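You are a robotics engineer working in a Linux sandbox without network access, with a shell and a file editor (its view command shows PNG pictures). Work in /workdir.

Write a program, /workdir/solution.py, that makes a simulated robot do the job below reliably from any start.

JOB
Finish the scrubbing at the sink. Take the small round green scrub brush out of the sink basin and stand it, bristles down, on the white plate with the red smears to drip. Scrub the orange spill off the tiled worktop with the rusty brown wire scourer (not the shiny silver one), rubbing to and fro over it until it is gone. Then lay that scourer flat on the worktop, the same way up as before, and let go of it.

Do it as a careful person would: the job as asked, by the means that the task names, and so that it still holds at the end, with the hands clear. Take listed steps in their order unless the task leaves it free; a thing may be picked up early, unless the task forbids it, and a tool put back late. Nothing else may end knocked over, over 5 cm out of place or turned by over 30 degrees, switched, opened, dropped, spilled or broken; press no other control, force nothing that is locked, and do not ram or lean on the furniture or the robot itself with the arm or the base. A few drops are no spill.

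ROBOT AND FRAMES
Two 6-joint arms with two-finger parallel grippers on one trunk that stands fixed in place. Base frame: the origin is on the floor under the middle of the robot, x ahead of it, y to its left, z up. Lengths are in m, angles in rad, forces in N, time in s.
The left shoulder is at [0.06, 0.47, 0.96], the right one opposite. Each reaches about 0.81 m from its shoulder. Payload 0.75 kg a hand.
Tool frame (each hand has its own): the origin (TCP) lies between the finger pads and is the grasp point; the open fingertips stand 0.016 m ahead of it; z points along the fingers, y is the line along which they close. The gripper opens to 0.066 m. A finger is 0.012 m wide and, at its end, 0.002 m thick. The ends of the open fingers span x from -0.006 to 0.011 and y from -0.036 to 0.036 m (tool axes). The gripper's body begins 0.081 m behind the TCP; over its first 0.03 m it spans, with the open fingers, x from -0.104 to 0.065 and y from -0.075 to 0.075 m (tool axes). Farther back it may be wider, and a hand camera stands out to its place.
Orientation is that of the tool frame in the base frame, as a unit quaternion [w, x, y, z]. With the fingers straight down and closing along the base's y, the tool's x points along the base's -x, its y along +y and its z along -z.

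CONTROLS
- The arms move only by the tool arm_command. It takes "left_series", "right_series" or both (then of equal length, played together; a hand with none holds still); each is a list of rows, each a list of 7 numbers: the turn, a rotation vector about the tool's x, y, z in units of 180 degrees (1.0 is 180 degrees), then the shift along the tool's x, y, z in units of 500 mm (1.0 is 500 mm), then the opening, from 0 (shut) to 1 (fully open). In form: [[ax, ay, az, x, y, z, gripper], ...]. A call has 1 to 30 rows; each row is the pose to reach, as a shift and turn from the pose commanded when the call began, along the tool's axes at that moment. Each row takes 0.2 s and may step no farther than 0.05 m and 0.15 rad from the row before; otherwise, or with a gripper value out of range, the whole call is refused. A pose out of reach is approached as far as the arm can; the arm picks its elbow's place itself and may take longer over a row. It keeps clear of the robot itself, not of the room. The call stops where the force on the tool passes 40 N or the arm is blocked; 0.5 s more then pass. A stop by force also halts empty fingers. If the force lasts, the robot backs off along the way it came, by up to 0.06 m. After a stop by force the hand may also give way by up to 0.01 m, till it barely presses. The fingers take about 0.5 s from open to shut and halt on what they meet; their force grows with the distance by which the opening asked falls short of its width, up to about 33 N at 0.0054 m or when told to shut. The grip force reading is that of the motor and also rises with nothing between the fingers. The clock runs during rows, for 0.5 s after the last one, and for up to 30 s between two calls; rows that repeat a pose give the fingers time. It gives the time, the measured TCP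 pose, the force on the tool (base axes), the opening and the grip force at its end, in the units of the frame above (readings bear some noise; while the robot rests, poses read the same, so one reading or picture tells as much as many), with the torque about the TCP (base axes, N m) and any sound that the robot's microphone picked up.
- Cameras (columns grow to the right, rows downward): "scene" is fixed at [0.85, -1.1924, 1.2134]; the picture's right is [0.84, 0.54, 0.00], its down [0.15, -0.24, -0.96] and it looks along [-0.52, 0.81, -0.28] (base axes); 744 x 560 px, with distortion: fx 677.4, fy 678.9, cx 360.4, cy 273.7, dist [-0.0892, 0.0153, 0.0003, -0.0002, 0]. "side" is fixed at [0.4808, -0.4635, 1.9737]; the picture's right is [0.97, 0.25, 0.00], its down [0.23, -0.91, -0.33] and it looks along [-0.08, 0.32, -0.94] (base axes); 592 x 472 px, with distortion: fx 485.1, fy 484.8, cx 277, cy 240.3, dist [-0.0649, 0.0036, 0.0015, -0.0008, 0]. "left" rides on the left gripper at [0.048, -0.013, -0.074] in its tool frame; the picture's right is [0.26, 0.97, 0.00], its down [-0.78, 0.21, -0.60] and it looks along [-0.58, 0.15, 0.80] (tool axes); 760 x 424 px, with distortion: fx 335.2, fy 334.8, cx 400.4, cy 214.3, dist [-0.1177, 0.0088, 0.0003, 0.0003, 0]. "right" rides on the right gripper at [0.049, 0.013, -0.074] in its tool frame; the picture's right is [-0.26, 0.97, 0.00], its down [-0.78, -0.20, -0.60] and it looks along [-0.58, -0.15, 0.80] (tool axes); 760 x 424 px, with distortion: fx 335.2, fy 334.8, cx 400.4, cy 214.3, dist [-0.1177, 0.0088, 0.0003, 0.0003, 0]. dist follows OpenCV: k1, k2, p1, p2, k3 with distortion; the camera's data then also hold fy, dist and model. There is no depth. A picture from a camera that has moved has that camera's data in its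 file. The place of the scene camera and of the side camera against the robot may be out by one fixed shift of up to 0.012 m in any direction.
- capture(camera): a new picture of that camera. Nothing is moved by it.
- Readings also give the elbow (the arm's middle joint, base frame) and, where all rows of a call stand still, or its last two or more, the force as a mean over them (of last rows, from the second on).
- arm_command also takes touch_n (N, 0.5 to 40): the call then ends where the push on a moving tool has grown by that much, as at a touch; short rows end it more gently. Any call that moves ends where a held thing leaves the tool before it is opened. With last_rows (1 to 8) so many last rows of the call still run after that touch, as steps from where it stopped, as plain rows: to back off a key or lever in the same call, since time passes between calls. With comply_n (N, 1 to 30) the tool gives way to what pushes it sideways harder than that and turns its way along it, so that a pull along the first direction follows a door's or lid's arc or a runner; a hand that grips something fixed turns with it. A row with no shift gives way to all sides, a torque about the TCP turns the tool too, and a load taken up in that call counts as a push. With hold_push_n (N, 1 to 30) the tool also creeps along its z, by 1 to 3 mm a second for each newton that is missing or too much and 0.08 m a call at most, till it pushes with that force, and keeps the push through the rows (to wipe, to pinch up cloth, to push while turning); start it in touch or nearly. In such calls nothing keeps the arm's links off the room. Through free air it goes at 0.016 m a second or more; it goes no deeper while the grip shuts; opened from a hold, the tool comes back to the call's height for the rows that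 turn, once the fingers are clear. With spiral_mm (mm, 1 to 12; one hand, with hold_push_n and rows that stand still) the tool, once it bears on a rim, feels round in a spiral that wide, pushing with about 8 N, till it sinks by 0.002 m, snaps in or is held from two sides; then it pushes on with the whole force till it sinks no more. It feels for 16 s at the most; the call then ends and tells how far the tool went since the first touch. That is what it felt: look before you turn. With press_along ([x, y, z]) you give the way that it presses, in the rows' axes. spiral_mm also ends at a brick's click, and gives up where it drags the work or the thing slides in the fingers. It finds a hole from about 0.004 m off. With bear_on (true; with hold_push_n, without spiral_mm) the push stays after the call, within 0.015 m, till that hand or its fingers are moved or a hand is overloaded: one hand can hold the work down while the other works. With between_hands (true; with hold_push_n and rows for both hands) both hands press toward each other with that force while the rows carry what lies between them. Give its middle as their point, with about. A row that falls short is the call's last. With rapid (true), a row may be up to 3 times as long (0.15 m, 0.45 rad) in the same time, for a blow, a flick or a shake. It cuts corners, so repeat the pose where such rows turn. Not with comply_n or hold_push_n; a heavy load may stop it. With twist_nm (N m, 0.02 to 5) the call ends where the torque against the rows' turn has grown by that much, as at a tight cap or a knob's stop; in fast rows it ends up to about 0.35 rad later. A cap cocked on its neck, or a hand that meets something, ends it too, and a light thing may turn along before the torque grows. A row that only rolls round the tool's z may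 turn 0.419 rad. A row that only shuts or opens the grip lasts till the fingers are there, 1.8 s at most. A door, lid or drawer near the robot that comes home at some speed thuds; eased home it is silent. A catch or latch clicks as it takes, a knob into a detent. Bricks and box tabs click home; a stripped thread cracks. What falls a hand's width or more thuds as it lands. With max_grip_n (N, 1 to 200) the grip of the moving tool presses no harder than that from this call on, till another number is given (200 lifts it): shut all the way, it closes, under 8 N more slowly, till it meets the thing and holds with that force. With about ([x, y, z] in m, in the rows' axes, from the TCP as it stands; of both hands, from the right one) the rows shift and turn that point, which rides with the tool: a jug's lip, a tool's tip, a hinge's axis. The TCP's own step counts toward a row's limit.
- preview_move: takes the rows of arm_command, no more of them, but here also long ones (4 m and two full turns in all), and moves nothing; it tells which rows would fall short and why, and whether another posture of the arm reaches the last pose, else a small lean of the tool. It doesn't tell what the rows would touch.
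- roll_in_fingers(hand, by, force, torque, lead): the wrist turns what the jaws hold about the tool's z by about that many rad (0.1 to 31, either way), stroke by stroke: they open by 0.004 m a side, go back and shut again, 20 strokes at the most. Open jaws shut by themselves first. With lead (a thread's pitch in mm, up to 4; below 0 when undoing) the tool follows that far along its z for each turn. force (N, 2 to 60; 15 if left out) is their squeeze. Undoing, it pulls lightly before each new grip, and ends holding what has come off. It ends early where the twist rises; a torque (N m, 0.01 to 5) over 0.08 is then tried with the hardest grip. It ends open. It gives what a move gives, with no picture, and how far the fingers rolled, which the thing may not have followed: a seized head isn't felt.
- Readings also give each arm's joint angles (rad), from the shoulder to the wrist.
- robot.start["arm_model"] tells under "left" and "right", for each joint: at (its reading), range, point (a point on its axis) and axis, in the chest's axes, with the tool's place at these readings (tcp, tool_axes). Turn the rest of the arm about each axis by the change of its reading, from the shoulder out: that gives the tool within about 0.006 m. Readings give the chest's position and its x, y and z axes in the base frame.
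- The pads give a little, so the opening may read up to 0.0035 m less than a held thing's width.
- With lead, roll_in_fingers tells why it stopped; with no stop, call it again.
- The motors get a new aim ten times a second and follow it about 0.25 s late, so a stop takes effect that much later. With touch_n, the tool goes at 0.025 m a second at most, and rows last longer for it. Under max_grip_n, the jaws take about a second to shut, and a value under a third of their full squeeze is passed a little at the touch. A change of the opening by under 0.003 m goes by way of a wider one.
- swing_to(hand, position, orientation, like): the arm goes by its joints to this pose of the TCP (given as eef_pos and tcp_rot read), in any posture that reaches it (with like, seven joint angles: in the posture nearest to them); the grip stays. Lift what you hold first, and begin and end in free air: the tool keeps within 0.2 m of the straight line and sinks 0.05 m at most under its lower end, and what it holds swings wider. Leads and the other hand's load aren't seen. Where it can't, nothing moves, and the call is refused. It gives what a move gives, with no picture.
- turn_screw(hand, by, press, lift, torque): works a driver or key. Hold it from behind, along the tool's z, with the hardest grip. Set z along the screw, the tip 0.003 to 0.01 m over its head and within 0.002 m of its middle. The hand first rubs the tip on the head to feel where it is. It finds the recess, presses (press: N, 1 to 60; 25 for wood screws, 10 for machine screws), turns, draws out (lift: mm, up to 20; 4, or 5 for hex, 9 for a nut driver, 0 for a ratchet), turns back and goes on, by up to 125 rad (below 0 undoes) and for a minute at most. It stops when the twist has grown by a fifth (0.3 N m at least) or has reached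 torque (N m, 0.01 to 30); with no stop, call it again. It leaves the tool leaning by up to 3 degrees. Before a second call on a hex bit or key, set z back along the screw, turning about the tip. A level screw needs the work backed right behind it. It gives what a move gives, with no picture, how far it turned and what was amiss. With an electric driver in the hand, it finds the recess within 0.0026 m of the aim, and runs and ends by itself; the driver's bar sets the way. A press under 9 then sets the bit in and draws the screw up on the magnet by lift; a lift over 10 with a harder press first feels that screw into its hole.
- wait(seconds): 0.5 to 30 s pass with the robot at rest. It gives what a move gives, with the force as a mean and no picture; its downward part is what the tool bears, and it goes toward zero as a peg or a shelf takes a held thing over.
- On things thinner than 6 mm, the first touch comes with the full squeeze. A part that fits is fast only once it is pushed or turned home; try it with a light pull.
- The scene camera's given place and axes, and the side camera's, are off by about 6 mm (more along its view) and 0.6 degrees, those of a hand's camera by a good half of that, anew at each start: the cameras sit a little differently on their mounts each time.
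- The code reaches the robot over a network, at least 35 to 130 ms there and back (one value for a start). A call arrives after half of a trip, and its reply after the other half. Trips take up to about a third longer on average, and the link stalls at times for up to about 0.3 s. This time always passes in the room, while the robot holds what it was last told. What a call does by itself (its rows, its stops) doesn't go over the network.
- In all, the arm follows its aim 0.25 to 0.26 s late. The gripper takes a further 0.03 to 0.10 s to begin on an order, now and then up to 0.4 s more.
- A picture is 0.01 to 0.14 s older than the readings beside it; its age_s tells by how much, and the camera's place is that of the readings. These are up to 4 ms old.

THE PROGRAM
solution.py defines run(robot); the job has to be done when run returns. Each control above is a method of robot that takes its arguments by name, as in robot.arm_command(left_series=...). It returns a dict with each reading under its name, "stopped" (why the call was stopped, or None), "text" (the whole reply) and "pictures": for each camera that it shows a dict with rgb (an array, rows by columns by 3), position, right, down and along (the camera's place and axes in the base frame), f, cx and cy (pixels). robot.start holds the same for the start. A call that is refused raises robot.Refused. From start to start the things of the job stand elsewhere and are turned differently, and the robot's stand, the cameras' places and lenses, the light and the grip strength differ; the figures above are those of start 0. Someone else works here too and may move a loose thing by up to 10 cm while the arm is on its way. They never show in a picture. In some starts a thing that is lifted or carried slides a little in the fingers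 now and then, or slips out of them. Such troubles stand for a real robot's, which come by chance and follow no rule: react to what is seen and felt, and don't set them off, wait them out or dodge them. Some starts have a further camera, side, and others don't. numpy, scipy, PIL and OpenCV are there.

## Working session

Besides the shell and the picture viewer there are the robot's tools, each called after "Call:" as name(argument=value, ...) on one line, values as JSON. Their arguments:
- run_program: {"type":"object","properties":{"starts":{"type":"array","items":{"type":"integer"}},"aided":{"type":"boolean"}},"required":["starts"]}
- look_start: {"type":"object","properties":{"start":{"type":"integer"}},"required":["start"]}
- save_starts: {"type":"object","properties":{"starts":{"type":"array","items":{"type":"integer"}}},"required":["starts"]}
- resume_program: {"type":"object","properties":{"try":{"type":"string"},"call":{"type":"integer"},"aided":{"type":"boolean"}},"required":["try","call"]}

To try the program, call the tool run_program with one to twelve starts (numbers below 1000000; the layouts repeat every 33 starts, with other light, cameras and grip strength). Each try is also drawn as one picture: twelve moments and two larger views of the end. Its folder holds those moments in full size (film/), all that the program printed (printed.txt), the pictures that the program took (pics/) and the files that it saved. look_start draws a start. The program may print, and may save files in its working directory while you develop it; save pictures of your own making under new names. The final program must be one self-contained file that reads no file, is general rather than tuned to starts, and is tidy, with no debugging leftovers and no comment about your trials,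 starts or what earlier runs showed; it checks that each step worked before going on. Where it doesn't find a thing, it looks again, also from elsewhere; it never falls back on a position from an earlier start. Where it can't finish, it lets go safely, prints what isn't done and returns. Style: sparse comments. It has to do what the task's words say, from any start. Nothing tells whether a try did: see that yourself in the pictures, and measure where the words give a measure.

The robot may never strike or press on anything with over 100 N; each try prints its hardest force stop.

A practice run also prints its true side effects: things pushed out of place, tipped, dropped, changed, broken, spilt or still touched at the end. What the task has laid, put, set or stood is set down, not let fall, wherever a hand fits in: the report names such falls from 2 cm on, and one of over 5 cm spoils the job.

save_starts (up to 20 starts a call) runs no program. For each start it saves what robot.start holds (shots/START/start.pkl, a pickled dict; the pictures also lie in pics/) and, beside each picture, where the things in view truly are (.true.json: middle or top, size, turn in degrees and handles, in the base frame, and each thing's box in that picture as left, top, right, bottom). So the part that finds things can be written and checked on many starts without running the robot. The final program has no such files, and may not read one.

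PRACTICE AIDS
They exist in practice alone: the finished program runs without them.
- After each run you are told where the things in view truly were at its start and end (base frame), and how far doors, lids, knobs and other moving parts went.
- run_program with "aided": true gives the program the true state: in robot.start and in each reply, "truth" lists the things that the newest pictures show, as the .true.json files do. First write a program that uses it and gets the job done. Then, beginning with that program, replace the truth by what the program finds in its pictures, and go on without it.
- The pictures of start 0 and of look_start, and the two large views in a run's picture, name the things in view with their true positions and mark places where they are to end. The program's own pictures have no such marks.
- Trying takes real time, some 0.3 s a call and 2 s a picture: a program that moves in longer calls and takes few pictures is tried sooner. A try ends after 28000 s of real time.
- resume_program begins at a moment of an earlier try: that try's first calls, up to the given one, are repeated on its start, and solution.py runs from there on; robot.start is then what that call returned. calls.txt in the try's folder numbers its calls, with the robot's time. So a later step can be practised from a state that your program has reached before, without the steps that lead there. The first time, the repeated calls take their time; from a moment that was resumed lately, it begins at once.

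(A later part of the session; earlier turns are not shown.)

Call:
run_program(starts=[129,132,120,130,131,134], aided=true)

```text
start 129: the program ran to its end; ended at 648 s after 530 calls; force stops 0; side effects: old scourer is still touched; picture: runs/070_start129/film.png
truly, at the start (base frame, m): palm scrub brush middle [0.577, -0.385, 0.723], turned -24.0 degrees; side plate middle [0.55, -0.08, 0.913], turned -90.0 degrees; worn rusty scourer middle [0.312, 0.146, 0.92], turned 134.0 degrees; tiled worktop top [0.62, 0.57, 0.903], turned -90.0 degrees; top drawer middle [0.552, 0.12, 0.767], slid to 0.0 (shut 0.0, open 0.64); cereal bowl middle [0.6, 0.3, 0.937], turned -90.0 degrees; dish brush middle [0.685, 0.075, 0.923], turned -86.0 degrees
truly, at the end (base frame, m): palm scrub brush middle [0.577, -0.385, 0.723], turned -24.0 degrees; side plate middle [0.55, -0.08, 0.913], turned -90.0 degrees; worn rusty scourer middle [0.327, -0.004, 0.922]; tiled worktop top [0.62, 0.57, 0.903], turned -90.0 degrees; top drawer middle [0.552, 0.12, 0.767], slid to 0.0 (shut 0.0, open 0.64); dish brush middle [0.685, 0.075, 0.923], turned -86.0 degrees; cereal bowl middle [0.6, 0.3, 0.937], turned -90.0 degrees; second drawer middle [0.552, 0.12, 0.614], slid to 0.0 (shut 0.0, open 0.64); steel scourer middle [0.78, -0.03, 0.92], turned -90.0 degrees
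truly, parts that move: top drawer slides from 0 (shut) to 640 (open) mm: 0 at the start, 0 to 0 on the way, 0 at the end; cream cleanser flip lid turns from 0 (shut) to 150 (open) degrees: -0 at the start, -0 to -0 on the way, -0 at the end; second drawer slides from 0 (shut) to 640 (open) mm: 0 at the start, 0 to 0 on the way, 0 at the end

real 1728 s; failures: ['the scourer is not in the fingers', 'the scourer sticks in the fingers']

start 132: the program ran to its end; ended at 772 s after 602 calls; force stops 0; side effects: none; picture: runs/070_start132/film.png
truly, at the start (base frame, m): palm scrub brush middle [0.68, -0.418, 0.723], turned -172.0 degrees; side plate middle [0.55, -0.08, 0.913], turned -90.0 degrees; worn rusty scourer middle [0.404, 0.105, 0.92], turned -20.0 degrees; tiled worktop top [0.62, 0.57, 0.903], turned -90.0 degrees; cereal bowl middle [0.6, 0.3, 0.937], turned -90.0 degrees; top drawer middle [0.552, 0.12, 0.767], slid to 0.0 (shut 0.0, open 0.64); dish brush middle [0.685, 0.075, 0.923], turned -86.0 degrees
truly, at the end (base frame, m): palm scrub brush middle [0.68, -0.418, 0.723], turned -172.0 degrees; side plate middle [0.55, -0.08, 0.913], turned -90.0 degrees; worn rusty scourer middle [0.347, -0.003, 0.92]; tiled worktop top [0.62, 0.57, 0.903], turned -90.0 degrees; rubber sink stopper middle [0.37, 0.55, 0.917], turned -90.0 degrees; sponge middle [0.4, 0.75, 0.919], turned -90.0 degrees; cereal bowl middle [0.6, 0.3, 0.937], turned -90.0 degrees
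truly, parts that move: top drawer slides from 0 (shut) to 640 (open) mm: 0 at the start, 0 to 0 on the way, 0 at the end; cream cleanser flip lid turns from 0 (shut) to 150 (open) degrees: -0 at the start, -0 to -0 on the way, -0 at the end; second drawer slides from 0 (shut) to 640 (open) mm: 0 at the start, 0 to 0 on the way, 0 at the end
real 2254 s; failures: []

start 120: the program ran to its end; ended at 722 s after 579 calls; force stops 0; side effects: none; picture: runs/070_start120/film.png
truly, at the start (base frame, m): palm scrub brush middle [0.621, -0.42, 0.723], turned -122.0 degrees; side plate middle [0.55, -0.08, 0.913], turned -90.0 degrees; worn rusty scourer middle [0.29, 0.026, 0.92], turned 86.0 degrees; tiled worktop top [0.62, 0.57, 0.903], turned -90.0 degrees; top drawer middle [0.552, 0.12, 0.767], slid to 0.0 (shut 0.0, open 0.64); dish brush middle [0.685, 0.075, 0.923], turned -86.0 degrees; cereal bowl middle [0.6, 0.3, 0.937], turned -90.0 degrees
truly, at the end (base frame, m): palm scrub brush middle [0.621, -0.42, 0.723], turned -122.0 degrees; side plate middle [0.55, -0.08, 0.913], turned -90.0 degrees; worn rusty scourer middle [0.321, 0.046, 0.921]; tiled worktop top [0.62, 0.57, 0.903], turned -90.0 degrees; cereal bowl middle [0.6, 0.3, 0.937], turned -90.0 degrees
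truly, parts that move: top drawer slides from 0 (shut) to 640 (open) mm: 0 at the start, 0 to 0 on the way, 0 at the end; cream cleanser flip lid turns from 0 (shut) to 150 (open) degrees: -0 at the start, -0 to -0 on the way, -0 at the end; second drawer slides from 0 (shut) to 640 (open) mm: 0 at the start, 0 to 0 on the way, 0 at the end
real 2096 s; failures: []

start 130: the program ran to its end; ended at 770 s after 605 calls; force stops 2, the hardest at 40 N; side effects: none; picture: runs/070_start130/film.png
truly, at the start (base frame, m): palm scrub brush middle [0.671, -0.392, 0.723], turned -51.0 degrees; side plate middle [0.55, -0.08, 0.913], turned -90.0 degrees; worn rusty scourer middle [0.371, 0.042, 0.92], turned -73.0 degrees; tiled worktop top [0.62, 0.57, 0.903], turned -90.0 degrees; cereal bowl middle [0.6, 0.3, 0.937], turned -90.0 degrees; top drawer middle [0.552, 0.12, 0.767], slid to 0.0 (shut 0.0, open 0.64); dish brush middle [0.685, 0.075, 0.923], turned -86.0 degrees
truly, at the end (base frame, m): palm scrub brush middle [0.671, -0.392, 0.723], turned -51.0 degrees; side plate middle [0.55, -0.08, 0.913], turned -90.0 degrees; worn rusty scourer middle [0.304, 0.037, 0.92]; tiled worktop top [0.62, 0.57, 0.903], turned -90.0 degrees
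truly, parts that move: top drawer slides from 0 (shut) to 640 (open) mm: 0 at the start, 0 to 0 on the way, 0 at the end; cream cleanser flip lid turns from 0 (shut) to 150 (open) degrees: -0 at the start, -0 to -0 on the way, -0 at the end; second drawer slides from 0 (shut) to 640 (open) mm: 0 at the start, 0 to 0 on the way, 0 at the end
real 2011 s; failures: []

start 131: the program ran to its end; ended at 545 s after 438 calls; force stops 2, the hardest at 40 N; side effects: old scourer tipped; picture: runs/070_start131/film.png
truly, at the start (base frame, m): palm scrub brush middle [0.649, -0.415, 0.723], turned 32.0 degrees; side plate middle [0.55, -0.08, 0.913], turned -90.0 degrees; worn rusty scourer middle [0.393, 0.157, 0.92], turned 139.0 degrees; tiled worktop top [0.62, 0.57, 0.903], turned -90.0 degrees; top drawer middle [0.552, 0.12, 0.767], slid to 0.0 (shut 0.0, open 0.64); cereal bowl middle [0.6, 0.3, 0.937], turned -90.0 degrees; dish brush middle [0.685, 0.075, 0.923], turned -86.0 degrees
truly, at the end (base frame, m): palm scrub brush middle [0.649, -0.415, 0.723], turned 32.0 degrees; side plate middle [0.55, -0.08, 0.913], turned -90.0 degrees; worn rusty scourer middle [0.319, 0.006, 0.921]; tiled worktop top [0.62, 0.57, 0.903], turned -90.0 degrees
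truly, parts that move: top drawer slides from 0 (shut) to 640 (open) mm: 0 at the start, 0 to 0 on the way, 0 at the end; cream cleanser flip lid turns from 0 (shut) to 150 (open) degrees: -0 at the start, -0 to -0 on the way, -0 at the end; second drawer slides from 0 (shut) to 640 (open) mm: 0 at the start, 0 to 0 on the way, 0 at the end
real 1507 s; failures: ['the scourer has been moved', 'the scourer is no longer where it was']

start 134: the program ran to its end; ended at 780 s after 585 calls; force stops 0; side effects: none; picture: runs/070_start134/film.png
truly, at the start (base frame, m): palm scrub brush middle [0.7, -0.432, 0.723], turned 153.0 degrees; side plate middle [0.55, -0.08, 0.913], turned -90.0 degrees; worn rusty scourer middle [0.373, 0.2, 0.92], turned -106.0 degrees; tiled worktop top [0.62, 0.57, 0.903], turned -90.0 degrees; cereal bowl middle [0.6, 0.3, 0.937], turned -90.0 degrees; top drawer middle [0.552, 0.12, 0.767], slid to 0.0 (shut 0.0, open 0.64); dish brush middle [0.685, 0.075, 0.923], turned -86.0 degrees
truly, at the end (base frame, m): palm scrub brush middle [0.7, -0.432, 0.723], turned 153.0 degrees; side plate middle [0.55, -0.08, 0.913], turned -90.0 degrees; worn rusty scourer middle [0.36, -0.007, 0.921]; tiled worktop top [0.62, 0.57, 0.903], turned -90.0 degrees; rubber sink stopper middle [0.37, 0.55, 0.917], turned -90.0 degrees; sponge middle [0.4, 0.75, 0.919], turned -90.0 degrees; cereal bowl middle [0.6, 0.3, 0.937], turned -90.0 degrees
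truly, parts that move: top drawer slides from 0 (shut) to 640 (open) mm: 0 at the start, 0 to 0 on the way, 0 at the end; cream cleanser flip lid turns from 0 (shut) to 150 (open) degrees: -0 at the start, -0 to -0 on the way, -0 at the end; second drawer slides from 0 (shut) to 640 (open) mm: 0 at the start, 0 to 0 on the way, 0 at the end
real 2137 s; failures: []
```

```bash
cd /workdir; sed -n 222,325p src/20_arm.py; cat src/50_kitchen.py src/90_run.py
```

```text
            count = int(np.ceil(max(np.linalg.norm(position - start) / step, np.linalg.norm(rotation) / 0.11) - 1e-6))
            for share in np.linspace(0, 1, count + 1)[1:]:
                between, between_axes = start + (position - start) * share, turn(rotation * share) @ start_axes
                span = self.posture(between, between_axes)[1] - self.shoulder
                poses.append((between - unit(span) * max(np.linalg.norm(span) - 0.6, 0), between_axes))
            start, start_axes = position, axes
        return poses or [(start, start_axes)]

    def through(self, waypoints, step=0.03, then=None):
        """Returns why it ended early, or None. A soft thing may be told lost while it is still held."""
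        poses, why = self.poses(waypoints, step), None
        for _ in range(20):
            why = self.play(poses[:30], then if len(poses) <= 30 else None)
            if why is None and len(poses) > 30:
                poses = poses[30:]
            elif why and 'left the tool' in why and self.opening != SHUT and (then or not self.has_lost_hold):
                poses = self.poses(poses[int(re.search(r'\d+', why)[0]) - 1:] or poses[-1:], step)
            else:
                break
        return why

    def move(self, position, axes=None, **options):
        return self.through([(position, self.aim_axes if axes is None else axes)], **options)

    def shift(self, offset, **options):
        return self.move(self.aim + offset, **options)

    def jaws(self, opening):
        return self.move(self.aim, then=opening)

    def settle(self, position, axes, tolerance=0.0015):
        """Bring the measured pose, which the soft joints leave off the aim, to the one asked."""
        for _ in range(3):
            error = position - self.position
            if np.linalg.norm(error) < tolerance:
                break
            why = self.move(self.aim + error, axes @ self.axes.T @ self.aim_axes, step=0.015)
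            if why:
                return why
        return None

    def travel(self, position, axes, room, height):
        """Up to the height, across and down; drawn in or straightened where the room or the reach needs it."""
        def above(point, frame):
            frames = frame, attitude(self.bearing(point) + self.swivel(point, frame), 0.1)
            return [(at_height(point[:2] - inward * heading(self.bearing(point)), max(point[2], height)), frame)
                    for frame in frames for inward in (0, 0.04, 0.08, 0.12)]

        def route(first, last):
            yaws = [self.bearing(point) + self.swivel(point, frame) for point, frame in (first, last)]
            unwind = [((first[0] + last[0]) / 2, attitude(np.mean(yaws)))] if np.ptp(yaws) > 2.4 else []
            return [first, *unwind, last, (position, axes)]

        def cost(first, last):
            places, frames = map(np.array, zip(*self.poses(route(first, last), 0.02)))
            gap = np.minimum(self.clearance(places, frames, room), room(places) - 0.02)
            turning = np.linalg.norm(first[1] - self.aim_axes) + np.linalg.norm(last[1] - axes)
            return ((0.2 + (np.maximum(0.035 - gap, 0) / 0.01) ** 2 + 1.0 * ~self.reaches(places, frames)).sum()
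                    + 2 * (turning > 0.01))

        for step in (0.03 if self.opening == OPEN else 0.018, 0.012):
            firsts, lasts = above(self.aim, self.aim_axes), above(position, axes)
            last = min(lasts, key=lambda last: cost(firsts[0], last))
            first = min(firsts, key=lambda first: cost(first, last))
            last = min(lasts, key=lambda last: cost(first, last))
            why = self.through(route(first, last), step)
            if why is None or np.linalg.norm(self.position - position) < 0.02:
                return
            if 'left the tool' in why:
                raise Failed(f'the {self.side} hand lost what it held')
        raise Failed(f'the {self.side} arm stopped on its way: {why}')

    def viewpoint(self, point, distance, room, lowest, slant):
        """A pose from which the camera sees the point between the fingers, slant off their line."""
        swivel, tilt, scale = (values.ravel() for values in np.meshgrid(
            np.arange(-1.5, 1.51, 0.15), np.arange(-0.6, 0.81, 0.1), np.arange(0.7, 2.01, 0.1)))
        axes = attitude(self.bearing(point) + swivel, tilt)
        eye = EYE * [1, self.outward, 1]
        sight = axes @ np.r_[-np.sin(slant) * unit(eye[:2]), np.cos(slant)]
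        position = point - sight * distance * scale[:, None] - axes @ eye
        gap = self.clearance(position, axes, room)
        over_rim = point - sight * max(RIM_Z - point[2], 0) / -np.minimum(sight[:, 2:], -0.1)
        if point[2] < WORKTOP_Z - 0.05:
            gap = np.minimum(gap, room(over_rim) + 0.01)
        cost = (swivel ** 2 + ((tilt + 0.1) / 0.6) ** 2 + (np.log(scale) / 0.3) ** 2
                + (np.maximum(0.05 - gap, 0) / 0.01) ** 2)
        cost[~self.reaches(position, axes) | (position[:, 2] < lowest)] = np.inf
        best = np.argmin(cost)
        if cost[best] > 20:
            raise Failed(f'the {self.side} hand has no view of the place')
        return position[best], axes[best]

    def touch_down(self, expected):
        """Lower the hand till it no longer follows; True if that is near the expected height of the TCP."""
        missed = 0.0
        while (height := self.position[2]) > expected - 0.02:
            step = np.clip(0.5 * (height - expected), 0.004, 0.02)
            why = self.shift(-step * UP, step=0.005)
            sunk = height - self.position[2]
            missed = 0.0 if sunk > 0.6 * step else missed + step - sunk
            near = self.position[2] < expected + 0.012
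            if why or missed > (0.006 if near else 0.025):
                return near
        return False
class Kitchen:
    """The two arms, and where they have found the sink, the plate and the spill."""

    def __init__(self, robot):
        self.robot = robot
        self.left, self.right = Arm(robot, 'left'), Arm(robot, 'right')
        self.left.other, self.right.other = self.right, self.left
        self.worker = self.helper = None
        self.sink = self.plate = self.spill = self.lookout = None
        # What to add to places seen from the helper's lookout to get them as the worker sees them.
        self.mismatch = np.zeros(3)

    def room(self, points):
        if self.sink is None:
            return np.minimum(points[..., 2] - RIM_Z, np.maximum(0.58 - points[..., 0], 1.12 - points[..., 2]))
        return self.sink.distance(points)

    def fixed_views(self):
        for camera in ('side', 'scene'):
            if camera in self.robot.start['pictures']:
                yield View(self.robot.capture(camera=camera)['pictures'][camera])

    def nearer(self, place):
        return min((self.left, self.right), key=lambda arm: apart(arm.shoulder, place))

    def park(self, arm):
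        if arm.wedged:
            raise Failed('the open fingers would carry the scourer off')
        place = at_height(arm.shoulder + [0.25, 0, 0], 1.08)
        if np.linalg.norm(arm.position - place) > 0.03:
            arm.travel(place, attitude(0), self.room, ROAM_Z)

    def make_way(self, arm):
        other = arm.other
        if other.outward * (other.shoulder[1] - other.position[1]) > 0.05:
            self.park(other)

    def look_at(self, arm, point, distance, lowest=ROAM_Z):
        pose = arm.viewpoint(point, distance, self.room, lowest, 0.47)
        self.make_way(arm)
        arm.travel(*pose, self.room, lowest)
        return arm.look()

    def seek_white(self, arm, edge, guesses, distance, name):
        for guess in guesses:
            for _ in range(3):
                view = self.look_at(arm, at_height(guess, RIM_Z), distance)
                place, share = edge.locate(view, guess)
                if share > 0.45 and apart(place, guess) < 0.05:
                    return place, view
                if share < 0.2:
                    break
                guess = place
        raise Failed(f'the {name} was not found')

    def find_plate(self):
        guesses = self.plate + np.array([[0, 0], [-0.08, 0.05], [0, -0.08]])
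        self.plate, view = self.seek_white(self.worker, plate_edge(self.sink), guesses, 0.24, 'plate')
        return view

    def look_out(self, rise=0.0):
        """The helper's picture from its lookout, and whether it told where the plate is now."""
        position, axes = self.lookout
        self.helper.travel(position - rise * axes[:, 2], axes, self.room, ROAM_Z)
        view = self.helper.look()
        view.position, view.pivot = view.position + self.mismatch, view.pivot + self.mismatch
        view.hidden |= self.worker.cover(view, self.worker.position, self.worker.axes)
        plate, share = plate_edge(self.sink).locate(view, self.plate)
        if found := share > 0.25:
            self.plate = plate
        return view, found

    def overlook(self):
        for rise in (0.0, 0.04):
            view, found = self.look_out(rise)
            if found:
                return view
        raise Failed('the plate is not in sight')

    def survey(self):
        self.park(self.left)
        ahead = np.array([[0.42, -0.1], [0.42, -0.3], [0.42, 0.1]])
        hints = (sink_edge().locate(view, ahead[0])[0] for view in self.fixed_views())
        corner, view = self.seek_white(self.right, sink_edge(), itertools.chain(hints, ahead), 0.3, 'sink')
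        self.sink = Sink(corner)
        self.plate, _ = plate_edge(self.sink).locate(view, corner + [0.15, 0.2])
        self.worker = self.nearer(self.plate - [0, 0.02])
        self.helper = self.worker.other
        self.find_spill(Spill(view, self.plate).middle)

    def find_spill(self, guess):
        def room(points):
            return np.minimum(self.room(points), np.minimum(apart(points, guess), apart(points, plate)) - 0.12)

        for distance, beside in zip((0.38, 0.42, 0.46, 0.46), ([-0.15, 0], [0, 0.15], [0.15, 0], [0, 0])):
            self.find_plate()
            self.park(self.worker)
            plate = self.plate
            between = at_height(0.65 * guess + 0.35 * plate, WORKTOP_Z)
            self.lookout = self.helper.viewpoint(between, distance, room, 1.09, 0.7)
            self.overlook()
            if apart(plate, self.plate) < 0.05:
                self.mismatch[:2] += plate - self.plate
                self.spill = Spill(self.overlook(), self.plate)
                if self.spill.found and self.spill.whole:
                    return
                guess = self.spill.middle if self.spill.found else plate + beside
        raise Failed('the spill was not found')

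def run(robot):
    kitchen = Kitchen(robot)
    undone = 'standing the brush on the plate, scrubbing the spill away'
    try:
        kitchen.survey()
        BrushJob(kitchen).do([])
        undone = 'scrubbing the spill away and laying the scourer flat'
        ScrubJob(kitchen).do()
        undone = 'leaving the brush standing on the plate'
        BrushJob(kitchen).do([at_height(kitchen.plate, WELL_Z + BRUSH_GRIP_HEIGHT)])
    except Failed as trouble:
        print(f'Not done: {undone} ({trouble}).')
    for arm in sorted((kitchen.left, kitchen.right), key=lambda arm: -arm.position[2]):
        try:
            kitchen.park(arm)
        except Failed as trouble:
            print(f'Not done: drawing the {arm.side} hand back ({trouble}).')
```

```bash
cd /workdir; cat src/30_brush.py src/40_plan.py src/60_brushjob.py
```

```text
def green_blobs(view):
    red, green, blue = np.moveaxis(blur(view.rgb, 0.8), -1, 0)
    excess = green - np.maximum(red, blue)
    found = []
    for core in blobs(morph((excess > 0.17 * green + 4) & (green > 1.5 * blue), cv2.MORPH_OPEN, 1), 40):
        level = 0.4 * np.median(excess[core])
        found += blobs(morph(core, cv2.MORPH_DILATE, 3) & (excess > level), 30, most=1)
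    return found


class Brush:
    """The brush's pose, fitted to the outline of its green cap; it stands, or is tipped by about that angle."""

    CAP, BAND = (lathe(outline) * [*BRUSH_HALF, 1] - UP * BRUSH_GRIP_HEIGHT for outline in (BRUSH_CAP, BRUSH_BAND))

    def __init__(self, silhouette, guess, floor, tipped):
        view = silhouette.view
        doubt = (0.008 + view.slack * apart(guess, view.pivot)) * (0.5 if tipped else 1)

        def axes(state):
            return turn([state[4], state[5], 0]) @ turn(UP * state[3]) @ turn([tipped + state[6], 0, 0])

        def outline(middle, frame):
            cap, band = (points @ frame.T + middle for points in (self.CAP, self.BAND))
            if not tipped:
                return silhouette.hull_misfit(cap)
            band_in_front = (view.position - middle) @ frame[:, 2] < self.CAP[0, 2]
            edge = np.maximum(silhouette.beyond(cap), -silhouette.beyond(band) if band_in_front else -np.inf)
            return 0.7 * (edge + 0.5 / silhouette.noise)

        def misfit(state):
            return np.r_[outline(state[:3], axes(state)), (state[2] - floor - BRUSH_GRIP_HEIGHT) / doubt,
                         state[4:6] / view.slack, state[6] / (0.2 if tipped else 0.01)]

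        def fitted(yaw):
            state = np.r_[guess, yaw, 0, 0, 0]
            state[:3] -= 0.012 * axes(state)[:, 2]
            return least_squares(misfit, state, x_scale=[0.01] * 3 + [1] + [0.1] * 3, loss='soft_l1', max_nfev=25)

        fit = min(map(fitted, np.arange(0, 6 if tipped else 3, np.pi / 3)), key=lambda fit: fit.cost)
        self.middle, self.yaw, self.axes = fit.x[:3], fit.x[3], axes(fit.x)
        self.axis, self.upright, self.floor = self.axes[:, 2], not tipped, floor
        self.misfit = np.sqrt(2 * fit.cost / len(fit.fun))
        self.share = silhouette.seen.mean()


def find_brush(view, floors):
    candidates = []
    for blob, floor in itertools.product(green_blobs(view), floors):
        silhouette = Silhouette(view, blob)
        distance = (floor + 0.036 - view.position[2]) / min(silhouette.ray[2], -0.01)
        size = distance * np.sin(silhouette.half_angle) / BRUSH_HALF.mean()
        if 0.5 < size < 1.4 and distance < 0.55 and silhouette.seen.mean() > 0.35:
            candidates.append((silhouette, view.position + distance * silhouette.ray, floor))
    fits = [Brush(*candidate, 0) for candidate in candidates]
    if all(fit.misfit > 0.45 for fit in fits):
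        fits += [Brush(*candidate, tipped) for candidate in candidates for tipped in (1.85, 2.8)
                 if len(candidate[0].edge) > 20]
    return min((fit for fit in fits if fit.misfit < 0.9), default=None,
               key=lambda fit: (fit.misfit + 0.1 * (1 - fit.axis[2])) / fit.share)
class Sink:
    """The sink with its tap and the worktop round it."""

    def __init__(self, corner):
        self.corner = np.array(corner[:2])
        self.spout = SPOUT + at_height(corner, 0)
        self.ledge = at_height(self.corner + LEDGE, RIM_Z)

    def inside(self, points):
        """How far inside the basin's walls."""
        taper = 0.015 * np.clip((RIM_Z - points[..., 2]) / (RIM_Z - BASIN_Z), 0, 1)
        return -box_distance(points, self.corner + BASIN_MIDDLE, BASIN_HALF, 0.06) - taper

    def margin(self, places):
        """How far places on the worktop lie from its front edge and from a strip along the sink."""
        x, y = np.moveaxis(places[..., :2] - self.corner, -1, 0)
        step = np.hypot(np.maximum(x - FRONT_STEP[0], 0), np.maximum(y - FRONT_STEP[1], 0))
        return np.minimum(np.minimum(x - FRONT_EDGE, y - 0.025), step)

    def inland(self, places):
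        """The places, moved in from the worktop's edge where needed."""
        trials = places[:, None] + np.arange(0, 0.1, 0.002)[:, None]
        return trials[np.arange(len(places)), np.argmax(self.margin(trials) > EDGE_MARGIN - 0.006, axis=1)]

    def distance(self, points):
        inside, above = self.inside(points), points[..., 2] - RIM_Z
        walls = np.hypot(np.maximum(inside, 0), np.maximum(above, 0)) + np.minimum(np.maximum(inside, above), 0)
        arch = np.clip(points, self.spout, self.spout + [0.22, 0, 0.2])
        stem = np.clip(points, self.spout + [0.21, -0.12, -0.25], self.spout + [0.22, 0, 0])
        tap = np.minimum(np.linalg.norm(points - arch, axis=-1), np.linalg.norm(points - stem, axis=-1)) - 0.03
        return np.minimum(np.minimum(walls, tap), points[..., 2] - BASIN_Z)


def rightings(brush, axes):
    """The tool's axes, turned so as to stand the brush up; one that is upside down is first laid on its side."""
    if brush.axis[2] < -0.7:
        return [turn(sign * 1.45 * axes[:, 1]) @ axes for sign in (1, -1)]
    if brush.upright:
        return [axes]
    hinge = unit(np.cross(brush.axis, UP))
    return [turn(hinge * (np.arccos(brush.axis[2]) - short)) @ axes for short in (0.1, 0.3, 0.5)]


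def plan_brush_grip(arm, sink, brush, goal):
    """The best (cost, tool axes at the brush, tool axes at the goal) to take the brush there."""
    swivel, tilt, lean = (np.radians(values.ravel()) for values in np.meshgrid(
        np.arange(-135, 136, 5), np.arange(-45, 56, 5), np.arange(-15, 16, 5)))
    axes = attitude(arm.bearing(brush.middle) + swivel, tilt, lean)
    stations = [brush.middle - axes @ (BRUSH_SEAT + [0, 0, back]) for back in (0.0, 0.06)]
    gap = np.min([arm.clearance(station, axes, sink.distance) for station in stations], axis=0)
    reached = np.all([arm.reaches(station, axes) for station in stations], axis=0)
    closing = axes[..., 1] @ (turn(UP * brush.yaw) if brush.upright else brush.axes)
    width = 2 * np.linalg.norm(unit(closing[:, :2]) * BRUSH_HALF, axis=1)
    cost = ((width - 2 * BRUSH_HALF[1]) / 0.001 + (np.hypot(lean, closing[:, 2]) / 0.18) ** 2 + (swivel / 1.6) ** 2
            + (np.maximum(0.035 - gap, 0) / 0.011) ** 2 + ((tilt - 0.3) / 0.55) ** 2)
    picks = np.flatnonzero(reached & (gap > -0.002) & (np.abs(closing[:, 2]) < (0.27 if brush.upright else 0.06)))
    grip, turns = goal + UP * BRUSH_GRIP_HEIGHT, turn(UP * np.radians(np.arange(0, 360, 5))[:, None])
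    for pick in picks[np.argsort(cost[picks])]:
        for ends in (turns @ righted for righted in rightings(brush, axes[pick])):
            ends = ends[arm.reaches(grip, ends) & arm.reaches(grip + 0.03 * UP, ends)
                        & (arm.clearance(grip, ends, sink.distance) > (0.02 if goal[2] < WORKTOP_Z else 0.0))]
            if len(ends):
                return cost[pick], axes[pick], ends[np.argmin(np.abs(arm.swivel(grip, ends)))]
    return np.inf, None, None


def plan_meeting(holder, helper, sink, plate, near):
    """A place for the scourer that both hands reach from opposite sides, and the heading from helper to holder."""
    places = grid(plate - [0.15, 0], 0.3, 0.01, SCOURER_Z).reshape(-1, 3)
    places = places[(sink.margin(places) > 0.05) & (apart(places, plate) > PLATE_RADIUS + 0.055), None]
    swivels = np.arange(-0.6, 0.61, 0.1)
    yaws = helper.bearing(places.T).T + swivels
    stop, aside, back = attitude(yaws, STOP_TILT), attitude(yaws, ASIDE_TILT), level(yaws)
    tips, gripped = places - STOP_GAP * back, places - 0.03 * back
    reached = (holder.reaches(places + 0.045 * back + 0.04 * UP, attitude(yaws))
               & holder.reaches(gripped, attitude(yaws)) & holder.reaches(gripped - 0.06 * aside[..., 2], aside)
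               & helper.reaches(tips - stop @ TIP, stop) & helper.reaches(gripped - stop @ TIP, stop))
    stretch = np.linalg.norm(helper.posture(gripped - stop @ TIP, stop)[1] - helper.shoulder, axis=-1)
    margin = np.minimum(sink.margin(places), sink.margin(gripped))
    gap = np.minimum(apart(places + 0.03 * back, plate), apart(places - 0.04 * back, plate)) - PLATE_RADIUS
    cost = (apart(places, near) / 0.05 + ((swivels + 0.15 * holder.outward) / 0.5) ** 2
            + (np.maximum(0.08 - margin, 0) / 0.01) ** 2 + (np.maximum(stretch - 0.55, 0) / 0.02) ** 2
            + (np.maximum(0.075 - gap, 0) / 0.01) ** 2)
    best = np.unravel_index(np.argmin(np.where(reached, cost, np.inf)), cost.shape)
    if not reached[best]:
        raise Failed('there is no place for the scourer that both hands reach')
    return places[best[0], 0], yaws[best]


def plan_push(arms, start, goal, standoff, keep_off, blind=False):
    """The arm, its yaw and the way back from the thing, to push it along with the open fingers."""
    course = np.arctan2(*(start - goal)[1::-1])
    options = []
    for arm, aside, flip in itertools.product(arms, np.arange(-0.7, 0.71, 0.1), (0, np.pi)):
        back, yaw = level(course + aside), course + aside + flip
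        ends = [at_height(end, WORKTOP_Z + 0.04) + standoff * back for end in (start, goal)]
        attitudes = [arm.upright(end, yaw) for end in ends]
        if all(arm.reaches(end, axes) for end, axes in zip(ends, attitudes)):
            slope = max(np.hypot(*axes[:2, 2]) for axes in attitudes)
            crowding = sum(max(PLATE_RADIUS + 0.06 - apart(end, place), 0) for end in ends for place in keep_off)
            awkward = abs(arm.swivel(ends[0], attitudes[0])) / 10 if blind else flip
            options.append(((aside / 0.5) ** 2 + awkward + (slope / 0.15) ** 2 + crowding / 0.005, arm, yaw, back))
    if not options:
        raise Failed('neither hand can get behind the thing')
    return min(options, key=lambda option: option[0])[1:]


def skirt(places, centre, radius):
    """The places, moved out of the circle where needed."""
    return centre + unit(places - centre) * np.maximum(apart(places, centre), radius)[..., None]


def plan_lanes(arm, spill, sink, plates, gap, lead):
    """The TCP's lanes, lead beyond the scourer's: level arcs round the shoulder, then along the plate and the edge."""
    def scourer(places):
        return places - lead * unit(places - arm.shoulder[:2])

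    def allowed(places):
        gaps = np.min([apart(scourer(places), plate) for plate in plates], axis=0) - PLATE_RADIUS
        return (sink.margin(places) > EDGE_MARGIN) & (gaps > gap)

    radii, bearing = apart(spill.cells, arm.shoulder) + lead, arm.bearing(spill.middle)
    half = max(np.ptp(radii) / 2, 0.018)
    radii = (radii.min() + radii.max()) / 2 + np.linspace(-half, half, int(half / 0.011) + 2)
    spokes = heading(bearing + np.linspace(0.4, -0.4, 200) * np.sign(bearing - arm.bearing(plates[0])))
    places, cells = spill.points[..., :2], KDTree(spill.cells)
    borders = cv2.findContours(allowed(places).astype(np.uint8), cv2.RETR_LIST, cv2.CHAIN_APPROX_NONE)[0]
    lines = [arm.shoulder[:2] + radius * spokes for radius in radii]
    for line in lines + [places[border[:, 0, 1], border[:, 0, 0]] for border in borders]:
        line = line[allowed(line) & (cells.query(scourer(line))[0] < 0.028)]
        for lane in np.split(line, 1 + np.flatnonzero(apart(line[1:], line[:-1]) > 0.01)):
            if len(lane) > 8:
                yield lane[np.linspace(0, len(lane) - 1, len(lane) // 12 + 2).astype(int)]


def plan_aside(arm, view, points, sink, plate):
    """A safe place on the worktop where the arm hides the fewest of the points from the other hand's view."""
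    def cost(place):
        cover = arm.cover(view, place, attitude(arm.bearing(place)))
        return view.sample(morph(cover, cv2.MORPH_DILATE, 6), points[None]).mean() + 0.1 * apart(place, arm.position)

    places = grid(plate - [0.25, 0], 0.15, 0.015, SCOURER_Z).reshape(-1, 3)
    return min(places[(sink.margin(places) > 0.038) & (apart(places, plate) > PLATE_RADIUS + 0.045)
                      & (apart(places, view.pivot) > 0.16) & arm.reaches(places, attitude(arm.bearing(places.T)))],
               key=cost, default=arm.position)
class BrushJob:
    """From the basin to the plate, by way of the sink's corner where one grip can't do it."""

    def __init__(self, kitchen):
        self.kitchen = kitchen

    def floor_under(self, point):
        return BASIN_Z if self.kitchen.sink.inside(point) > 0 else WELL_Z

    def glimpses(self, view):
        """Where the green things in a picture would lie in the basin or near the plate."""
        kitchen = self.kitchen
        for blob in green_blobs(view):
            deep, high = (view.on_plane(np.argwhere(blob).mean(0)[::-1], z + 0.04)[0] for z in (BASIN_Z, WORKTOP_Z))
            if kitchen.sink.inside(deep) > -0.03:
                yield deep
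            elif kitchen.sink.inside(high) < 0 and apart(high, kitchen.plate) < 0.45:
                yield high

    def hints(self):
        kitchen = self.kitchen
        for view in kitchen.fixed_views():
            yield from self.glimpses(view)
        for quarter in ([-1, 1], [1, 1], [-1, -1], [1, -1]):
            yield at_height(kitchen.sink.corner + BASIN_MIDDLE + 0.5 * BASIN_HALF * quarter, BASIN_Z + 0.04)
        for offset in ([0, 0], [-0.17, -0.1], [-0.17, 0.15]):
            yield at_height(kitchen.plate + offset, WORKTOP_Z + 0.04)

    def seek(self, expected):
        kitchen, hints, tried = self.kitchen, self.hints(), []
        while (point := expected.pop() if expected else next(hints, None)) is not None:
            tried.append(point)
            try:
                view = (kitchen.look_at(kitchen.right, point, 0.36, CARRY_Z) if point[2] < WORKTOP_Z
                        else kitchen.look_at(kitchen.worker, point, 0.24))
            except Failed:
                continue
            brush = find_brush(view, (BASIN_Z, WELL_Z))
            fresh = [place for place in self.glimpses(view) if np.linalg.norm(place - tried, axis=1).min() > 0.06]
            if brush is not None and (brush.share > 0.9 or not fresh):
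                return brush
            expected += fresh
        raise Failed('the brush was not found')

    def choose(self, brush):
        """The arm to take it with, if one can, and where to."""
        kitchen, sink = self.kitchen, self.kitchen.sink
        options = [(0, kitchen.worker, at_height(kitchen.plate, WELL_Z))]
        if brush.upright:
            options += [(3 if brush.floor == BASIN_Z else 50, kitchen.right, sink.ledge)]
        elif brush.floor == BASIN_Z:
            options += [(-3, kitchen.right, at_height(sink.corner + BASIN_MIDDLE + offset, BASIN_Z))
                        for offset in ([0.03, 0.1], [0.03, -0.1], [0.08, 0])]
        else:
            options += [(50, arm, at_height(brush.middle, WORKTOP_Z)) for arm in (kitchen.worker, kitchen.helper)]
        costs = [penalty + plan_brush_grip(arm, sink, brush, goal)[0] for penalty, arm, goal in options]
        return options[np.argmin(costs)][1:] if min(costs) < np.inf else (None, None)

    def draw_near(self, brush):
        """Drag a brush that stands too far off for a grip, with the fingertips on its top."""
        kitchen, arm = self.kitchen, self.kitchen.right
        inward = -level(arm.bearing(brush.middle))
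        frames = attitude(arm.bearing(brush.middle), np.arange(1.2, 0.6, -0.01))
        offsets = (BRUSH_HEIGHT - BRUSH_GRIP_HEIGHT) * UP - frames @ TIP_CORNERS.mean(0)
        places = brush.middle + offsets + 0.008 * inward
        usable = arm.reaches(places, frames) & (arm.clearance(places, frames, kitchen.sink.distance) > 0)
        if not (brush.upright and usable.any()):
            raise Failed('the brush is out of reach')
        offset, axes = offsets[usable][0], frames[usable][0]
        kitchen.make_way(arm)
        arm.travel(brush.middle + offset + 0.025 * (UP + inward), axes, kitchen.room, CARRY_Z)
        seen = find_brush(arm.look(), [brush.floor])
        if seen is not None and apart(seen.middle, brush.middle) < 0.02:
            arm.jaws(DRAGGING)
            arm.settle(seen.middle + offset + 0.015 * UP, axes, 0.004)
            arm.touch_down(seen.middle[2] + offset[2])
            arm.shift(0.05 * inward + 0.008 * UP, step=0.006)
            arm.shift(0.04 * UP, then=OPEN)

    def pick(self, arm, brush, goal):
        """Returns the tool axes in which to set it down."""
        kitchen = self.kitchen
        kitchen.make_way(arm)
        for _ in range(3):
            _, axes, end = plan_brush_grip(arm, kitchen.sink, brush, goal)
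            if axes is None:
                raise Failed('the brush is out of reach')
            planned = brush
            arm.travel(brush.middle - axes @ (BRUSH_SEAT + [-0.014, 0, 0.091]), axes, kitchen.room, CARRY_Z)
            for back in (0.061, 0.042, 0.0):
                brush = find_brush(arm.look(), [planned.floor])
                if brush is None:
                    raise Failed('the brush is no longer where it was')
                leeway = 0.03 if arm.reaches(brush.middle, axes) else 0.008
                if apart(brush.middle, planned.middle) > leeway or brush.axis @ planned.axis < 0.96:
                    break
                arm.settle(brush.middle - axes @ (BRUSH_SEAT + [0, 0, back]), axes)
            else:
                arm.jaws(SHUT)
                self.check_hold(arm)
                return end
        raise Failed('the brush keeps moving')

    def check_hold(self, arm):
        if arm.has_lost_hold:
            raise Failed('the brush is not in the fingers')

    def carry(self, arm, goal, axes):
        grip = goal + UP * BRUSH_GRIP_HEIGHT - axes @ BRUSH_SEAT
        height = CARRY_Z if max(goal[2], arm.position[2]) > BASIN_Z + 0.1 else BASIN_Z + 0.08
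        arm.travel(at_height(grip, height), axes, self.kitchen.room, height)
        self.check_hold(arm)
        arm.settle(grip + 0.028 * UP, axes, 0.004)
        self.check_hold(arm)

    def centre_over_plate(self, arm, axes):
        kitchen = self.kitchen
        for _ in range(3):
            kitchen.overlook()
            if apart(arm.position + arm.axes @ BRUSH_SEAT, kitchen.plate) < 0.015:
                return
            self.carry(arm, at_height(kitchen.plate, WELL_Z), axes)

    def put(self, arm):
        """Stand it, if it is held, on what is under it, and draw the open fingers back."""
        if arm.opening == SHUT and arm.width > 0.03:
            arm.touch_down(self.floor_under(arm.position) + BRUSH_GRIP_HEIGHT - arm.axes[2] @ BRUSH_SEAT)
        arm.jaws(OPEN)
        arm.shift(-arm.aim_axes[:, 2] * 0.07, step=0.012)

    def is_done(self, brush):
        kitchen = self.kitchen
        if not brush.upright or apart(brush.middle, kitchen.plate) > 0.05:
            return False
        brush = find_brush(kitchen.find_plate(), [WELL_Z])
        return brush is not None and brush.upright and apart(brush.middle, kitchen.plate) < 0.035

    def do(self, expected):
        for _ in range(11):
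            brush = self.seek(expected)
            if self.is_done(brush):
                return
            arm, goal = self.choose(brush)
            if arm is None:
                self.draw_near(brush)
                expected = [brush.middle]
                continue
            try:
                axes = self.pick(arm, brush, goal)
                self.carry(arm, goal, axes)
                if goal[2] == WELL_Z:
                    self.centre_over_plate(arm, axes)
            except Failed as trouble:
                print(f'Trying again: {trouble}.')
            last = arm.position if arm.opening == SHUT else brush.middle
            self.put(arm)
            expected = [at_height(last, self.floor_under(last) + BRUSH_GRIP_HEIGHT)]
        raise Failed('the brush would not stand on the plate')
```

```bash
cd /workdir; for d in runs/070_*; do echo == $d; cat $d/cases.txt; done; cd dev; python3 ly.py 070 2>&1 | tail -60
```

```text
== runs/070_start120
tilt 21(4,-2) 12(8,-2) -8(4,-2) seat -19 F12 h11 sz4
both 22(3,-2) 10(4,-2) 0(5,-2) -7(3,-2) seat -17 F12 h12 sz6
yaw 21(0,-2) 8(3,-2) 1(4,-2) -4(3,-2) seat -17 F12 h11 sz5
anchor 24(-0,2) 13(3,3) 7(7,3) -1(10,3) seat -9 F12 h13 sz5
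tilt 23(1,-2) 11(4,-2) -1(4,-2) -2(4,-2) seat -9 F13 h8 sz3
anchor 26(-3,3) 11(-1,3) 5(2,4) 3(5,3) 1(6,3) -1(7,3) -9(7,3) seat -17 F12 h7 sz1
yaw 22(-1,-3) 11(2,-3) 3(4,-3) -2(3,-3) seat -2 F11 h18 sz3
both 23(2,-5) 11(6,-5) -1(6,-5) seat -9 F12 h13 sz4
== runs/070_start129
tilt 20(1,-1) 14(7,-1) 2(8,-1) -2(8,-1) seat -6 F12 h9 sz0
both 24(2,-2) 9(4,-2) -0(4,-2) -4(3,-2) seat -9 F11 h12 sz2
yaw 22(3,-1) 11(7,-1) 5(10,-1) 2(11,-1) -14(4,-1) seat -26 F11 h9 sz3
anchor 27(0,2) 12(2,1) 3(3,2) -2(4,1) seat -7 F12 h9 sz1
both 21(2,-3) 13(7,-3) -5(5,-3) seat -11 F10 h10 sz8
anchor 27(1,2) 17(4,3) 4(7,2) -1(7,1) -4(7,1) seat -9 F11 h10 sz1
tilt 20(2,-4) 0(5,-4) -1(4,-4) -3(5,-4) FAIL courer is not in the fingers
== runs/070_start130
both 25(3,-2) 12(6,-2) 1(8,-2) -3(8,-2) seat -6 F10 h11 sz5
yaw 29(0,-2) 16(3,-2) 5(5,-2) -4(4,-2) seat -10 F11 h13 sz3
tilt 25(1,-1) 16(5,-1) 3(6,-1) -7(3,-1) seat -19 F12 h8 sz3
anchor 25(1,2) 11(2,2) -2(3,2) seat -9 F12 h5 sz4
anchor 26(0,2) 13(2,2) 1(5,2) -2(6,2) seat -6 F9 h5 sz5
both 25(2,-3) 13(7,-3) 5(9,-3) -0(9,-3) -4(8,-3) seat -4 F12 h12 sz2
yaw 25(-4,-8) 12(-1,-8) -2(-3,-8) seat -12 F11 h9 sz4
tilt 18(-3,-8) 13(3,-8) -2(1,-8) seat -7 F12 h9 sz3
== runs/070_start131
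anchor 33(1,3) 18(1,2) 2(2,4) -4(2,4) seat -12 F18 h0 sz2
both 29(-0,-2) 13(2,-2) -1(1,-2) seat -15 F12 h7 sz7
yaw FAIL the scourer has been moved
tilt FAIL er is no longer where it was
anchor 32(-0,3) 16(0,3) 1(0,4) -1(0,4) seat -7 F12 h6 sz7
tilt 24(1,-2) 12(3,-2) -2(2,-2) seat -37 F11 h8 sz7
yaw 24(-2,-3) 11(2,-3) 0(3,-3) -4(2,-3) seat -29 F13 h11 sz10
both 28(-1,-2) 12(2,-2) -1(2,-2) -3(3,-2) seat -33 F12 h8 sz9
== runs/070_start132
anchor 18(0,2) 9(0,4) -0(0,4) -1(0,5) seat -17 F12 h-1 sz2
tilt 15(7,-1) 2(7,-1) -0(8,-1) -2(8,-1) seat -2 F12 h7 sz0
both 14(0,-2) 6(3,-2) 2(5,-2) -8(1,-2) seat -17 F12 h8 sz3
yaw 12(1,-2) 5(4,-2) -1(5,-2) seat 3 F12 h3 sz-1
yaw 15(4,-4) 6(6,-4) 3(8,-4) -1(8,-4) -11(5,-4) seat -23 F11 h9 sz3
tilt 12(5,-4) 4(7,-4) 3(8,-4) 2(9,-4) -7(7,-4) seat -12 F12 h10 sz5
anchor 15(0,0) 3(0,0) -4(0,0) seat -12 F12 h0 sz4
both 12(3,-4) 3(5,-4) 1(5,-4) 0(6,-4) -3(6,-4) seat -3 F12 h6 sz1
== runs/070_start134
yaw 16(6,-3) -1(6,-3) seat -31 F10 h30 sz26
anchor 18(-1,2) 6(-1,3) -5(-1,3) seat -15 F12 h4 sz6
both 16(2,-2) 5(3,-2) -2(3,-2) seat -7 F11 h12 sz4
tilt 19(2,-2) 14(8,-2) -5(6,-2) seat -13 F12 h5 sz3
tilt 17(3,-3) 5(3,-3) 3(5,-3) 1(6,-3) -7(3,-3) seat -9 F12 h6 sz-1
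both 20(2,-4) 5(3,-4) 1(5,-4) -1(6,-4) seat -5 F12 h10 sz2
yaw 17(1,-3) 5(3,-3) 2(5,-3) -5(3,-3) seat -7 F12 h10 sz2
anchor 19(-1,3) 1(-1,2) -2(-1,2) seat -10 F13 h3 sz4
070:120 r seat -19 rel [ 8  2 31] lag [ 4 -3 25] Fz 13.1 w 0.022 tries 1
070:120 r seat -17 rel [10  2 32] lag [ 5 -2 25] Fz 11.5 w 0.0218 tries 1
070:120 r seat -17 rel [10  4 32] lag [ 5 -1 26] Fz 12.7 w 0.0213 tries 1
070:120 r seat -9 rel [12 10 25] lag [ 5 -3 26] Fz 12.0 w 0.022 tries 1
070:120 r seat -9 rel [12  2 26] lag [ 6 -4 24] Fz 11.3 w 0.0218 tries 1
070:120 r seat -17 rel [10  6 25] lag [ 5 -4 25] Fz 11.9 w 0.0211 tries 1
070:120 r seat -2 rel [ 8  5 26] lag [ 7 -2 19] Fz 12.8 w 0.0213 tries 1
070:120 r seat -9 rel [10  2 28] lag [ 8 -2 20] Fz 12.8 w 0.0218 tries 1
070:129 r seat -6 rel [11 -5 29] lag [ 4  0 20] Fz 9.6 w 0.0219 tries 1
070:129 r seat -9 rel [ 8 -1 27] lag [ 4  0 20] Fz 9.7 w 0.0216 tries 1
070:129 r seat -26 rel [10  1 29] lag [ 3 -1 19] Fz 8.6 w 0.0219 tries 1
070:129 r seat -7 rel [ 8  9 23] lag [ 3  0 20] Fz 10.2 w 0.0219 tries 1
070:129 r seat -11 rel [ 9  0 28] lag [ 5  2 20] Fz 9.3 w 0.0222 tries 1
070:129 r seat -9 rel [10  9 27] lag [ 4  2 21] Fz 9.8 w 0.0217 tries 1
070:129 r seat -3 rel [-7  3 22] lag [ 4  6 19] Fz 10.9 w 0.0208 tries 3
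070:130 r seat -6 rel [13  3 28] lag [ 4 -1 16] Fz 8.0 w 0.0213 tries 1
070:130 r seat -10 rel [14  4 23] lag [ 4 -1 12] Fz 9.1 w 0.022 tries 1
070:130 r seat -19 rel [12  7 23] lag [ 3 -2 17] Fz 8.8 w 0.022 tries 1
070:130 r seat -9 rel [12 12 27] lag [ 4  0 18] Fz 7.6 w 0.0213 tries 1
070:130 r seat -6 rel [11 15 25] lag [ 4  2 15] Fz 6.6 w 0.0217 tries 1
070:130 r seat -4 rel [17  5 27] lag [ 5 -1 16] Fz 7.9 w 0.0219 tries 1
070:130 r seat -12 rel [16  2 29] lag [ 9 -3 34] Fz 7.7 w 0.0215 tries 1
070:130 r seat -7 rel [18  7 28] lag [ 9 -3 32] Fz 8.4 w 0.0222 tries 1
070:131 r seat -12 rel [ 7 28 16] lag [ 2 -3 19] Fz 9.8 w 0.0218 tries 1
070:131 r seat -15 rel [ 9 31  6] lag [ 2 -4 15] Fz 6.1 w 0.0218 tries 1
070:131 r seat -7 rel [ 5 31 11] lag [ 2 -1 14] Fz 7.9 w 0.0218 tries 1
070:131 r seat -37 rel [ 9 32 14] lag [ 4 -1 22] Fz 9.6 w 0.0218 tries 1
070:131 r seat -29 rel [12 28 20] lag [ 5 -6 28] Fz 12.8 w 0.0202 tries 1
070:131 r seat -33 rel [ 8 33 17] lag [ 4  0 23] Fz 9.6 w 0.0218 tries 1
070:132 r seat -17 rel [  2 -29  26] lag [ 4  3 26] Fz 14.0 w 0.0206 tries 1
070:132 r seat -2 rel [ -3 -32  18] lag [ 5  1 24] Fz 12.7 w 0.0206 tries 1
070:132 r seat -17 rel [ -4 -30  17] lag [ 4 -2 22] Fz 12.3 w 0.0215 tries 1
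070:132 r seat 3 rel [-10 -33  14] lag [ 6 -3 24] Fz 13.9 w 0.0212 tries 1
070:132 r seat -23 rel [  1 -31  19] lag [ 8  4 26] Fz 15.5 w 0.0203 tries 1
070:132 r seat -12 rel [ -2 -29  18] lag [ 6 -1 24] Fz 12.9 w 0.0209 tries 1
070:132 r seat -12 rel [ -4 -30  21] lag [ 6 -3 27] Fz 13.3 w 0.0209 tries 1
070:132 r seat -3 rel [ -1 -31  18] lag [ 7  0 26] Fz 13.9 w 0.0209 tries 1
070:134 r seat -31 rel [  3 -26  23] lag [ 4 -1 20] Fz 12.2 w 0.0216 tries 1
070:134 r seat -15 rel [ -3 -26  21] lag [ 3 -1 19] Fz 9.9 w 0.0215 tries 1
070:134 r seat -7 rel [  3 -27  23] lag [ 4  0 22] Fz 12.8 w 0.0215 tries 1
070:134 r seat -13 rel [  3 -28  24] lag [ 4  0 22] Fz 14.2 w 0.0209 tries 1
070:134 r seat -9 rel [  4 -26  23] lag [ 3 -2 21] Fz 12.0 w 0.0215 tries 1
070:134 r seat -5 rel [ 10 -26  23] lag [ 5  2 23] Fz 16.0 w 0.0209 tries 1
070:134 r seat -7 rel [  4 -28  23] lag [ 7  1 22] Fz 14.2 w 0.0211 tries 1
070:134 r seat -10 rel [ -1 -22  21] lag [ 3 -3 23] Fz 11.8 w 0.0211 tries 1
```

```bash
cd /workdir; cat dev/lo.sh dev/lg.sh; dev/lo.sh 070_start131 | cut -c1-200 | head -120
```

```text
#!/bin/bash
# outline of a log
for r in "$@"; do echo "== $r"; grep -h "== residue\|== spill\|== plan_aside\|^!! [a-z_]* \|^>> \(pick\|put\|push_plate\|grip\|rub\|lay\|set_stop\)\b\|force on\|blocked\|left the tool" /workdir/runs/$r/log.txt | sed 's/^>> \(rub\|push_plate\) /\1/; s/^>> \([a-z_]*\).*/\1/; s/ *== //; s/plan_aside/A/; s/, 0.9205//; s/residue /R/; s/ hidden /h/; s/\(\.[0-9][0-9][0-9]\)[0-9]/\1/g; s/\b0\././g; s/, / /g; s/^!! [a-z_]*/!!/; s/^\(#[0-9]* .\).*\(force on\|blocked\|left the tool\).*/\1 STOP(\2)/' | uniq | tr '\n' ';' | sed 's/;/; /g'; echo; done
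#!/bin/bash
# lg.sh RUN from-regex to-regex [nth]
awk -v A="$2" -v B="$3" -v N=${4:-1} 'f && $0~B{exit} $0~A{k++; if(k==N)f=1} f' /workdir/runs/$1/log.txt | grep -v "locate\|== inspect\|>> inspect\|>> ahead\|== look_at\|== advance" | sed "s/('palm scrub[^)]*) //; s/ t[0-9.]* \[/ [/; s/<y\([-0-9]*\) t\([-0-9]*\) l[-0-9]*>/y\1 t\2/; s/F \[[^,]*, [^,]*, \([^]]*\)\]/Fz \1/; s/\b0\././g; s/, / /g; s/ None None//; s/('worn rusty' /S/; s/ *== find_scourer /f/; s/ *== ahead /A/; s/ w .066[0-9]* [.0-9]*//; s/ w .0659 [.0-9]*//; s/ .9205//" | cut -c1-120 | awk '/^#[0-9]* pic/{sub(/^#[0-9]* pic /,""); printf " | %s", $0; next} /^[fA][-.0-9\[N]/{printf " %s", $0; next} {printf "\n%s", $0}' | sed 's/  */ /g'; echo
== 070_start131
spill [.409 -.114] contrast .41 1492 False; spill [.396 -.087] contrast .38 3050 True; grip; set_stop; lay; grip; set_stop; lay; grip; !! the scourer has been moved; grip; !! the scourer is no longer 
```

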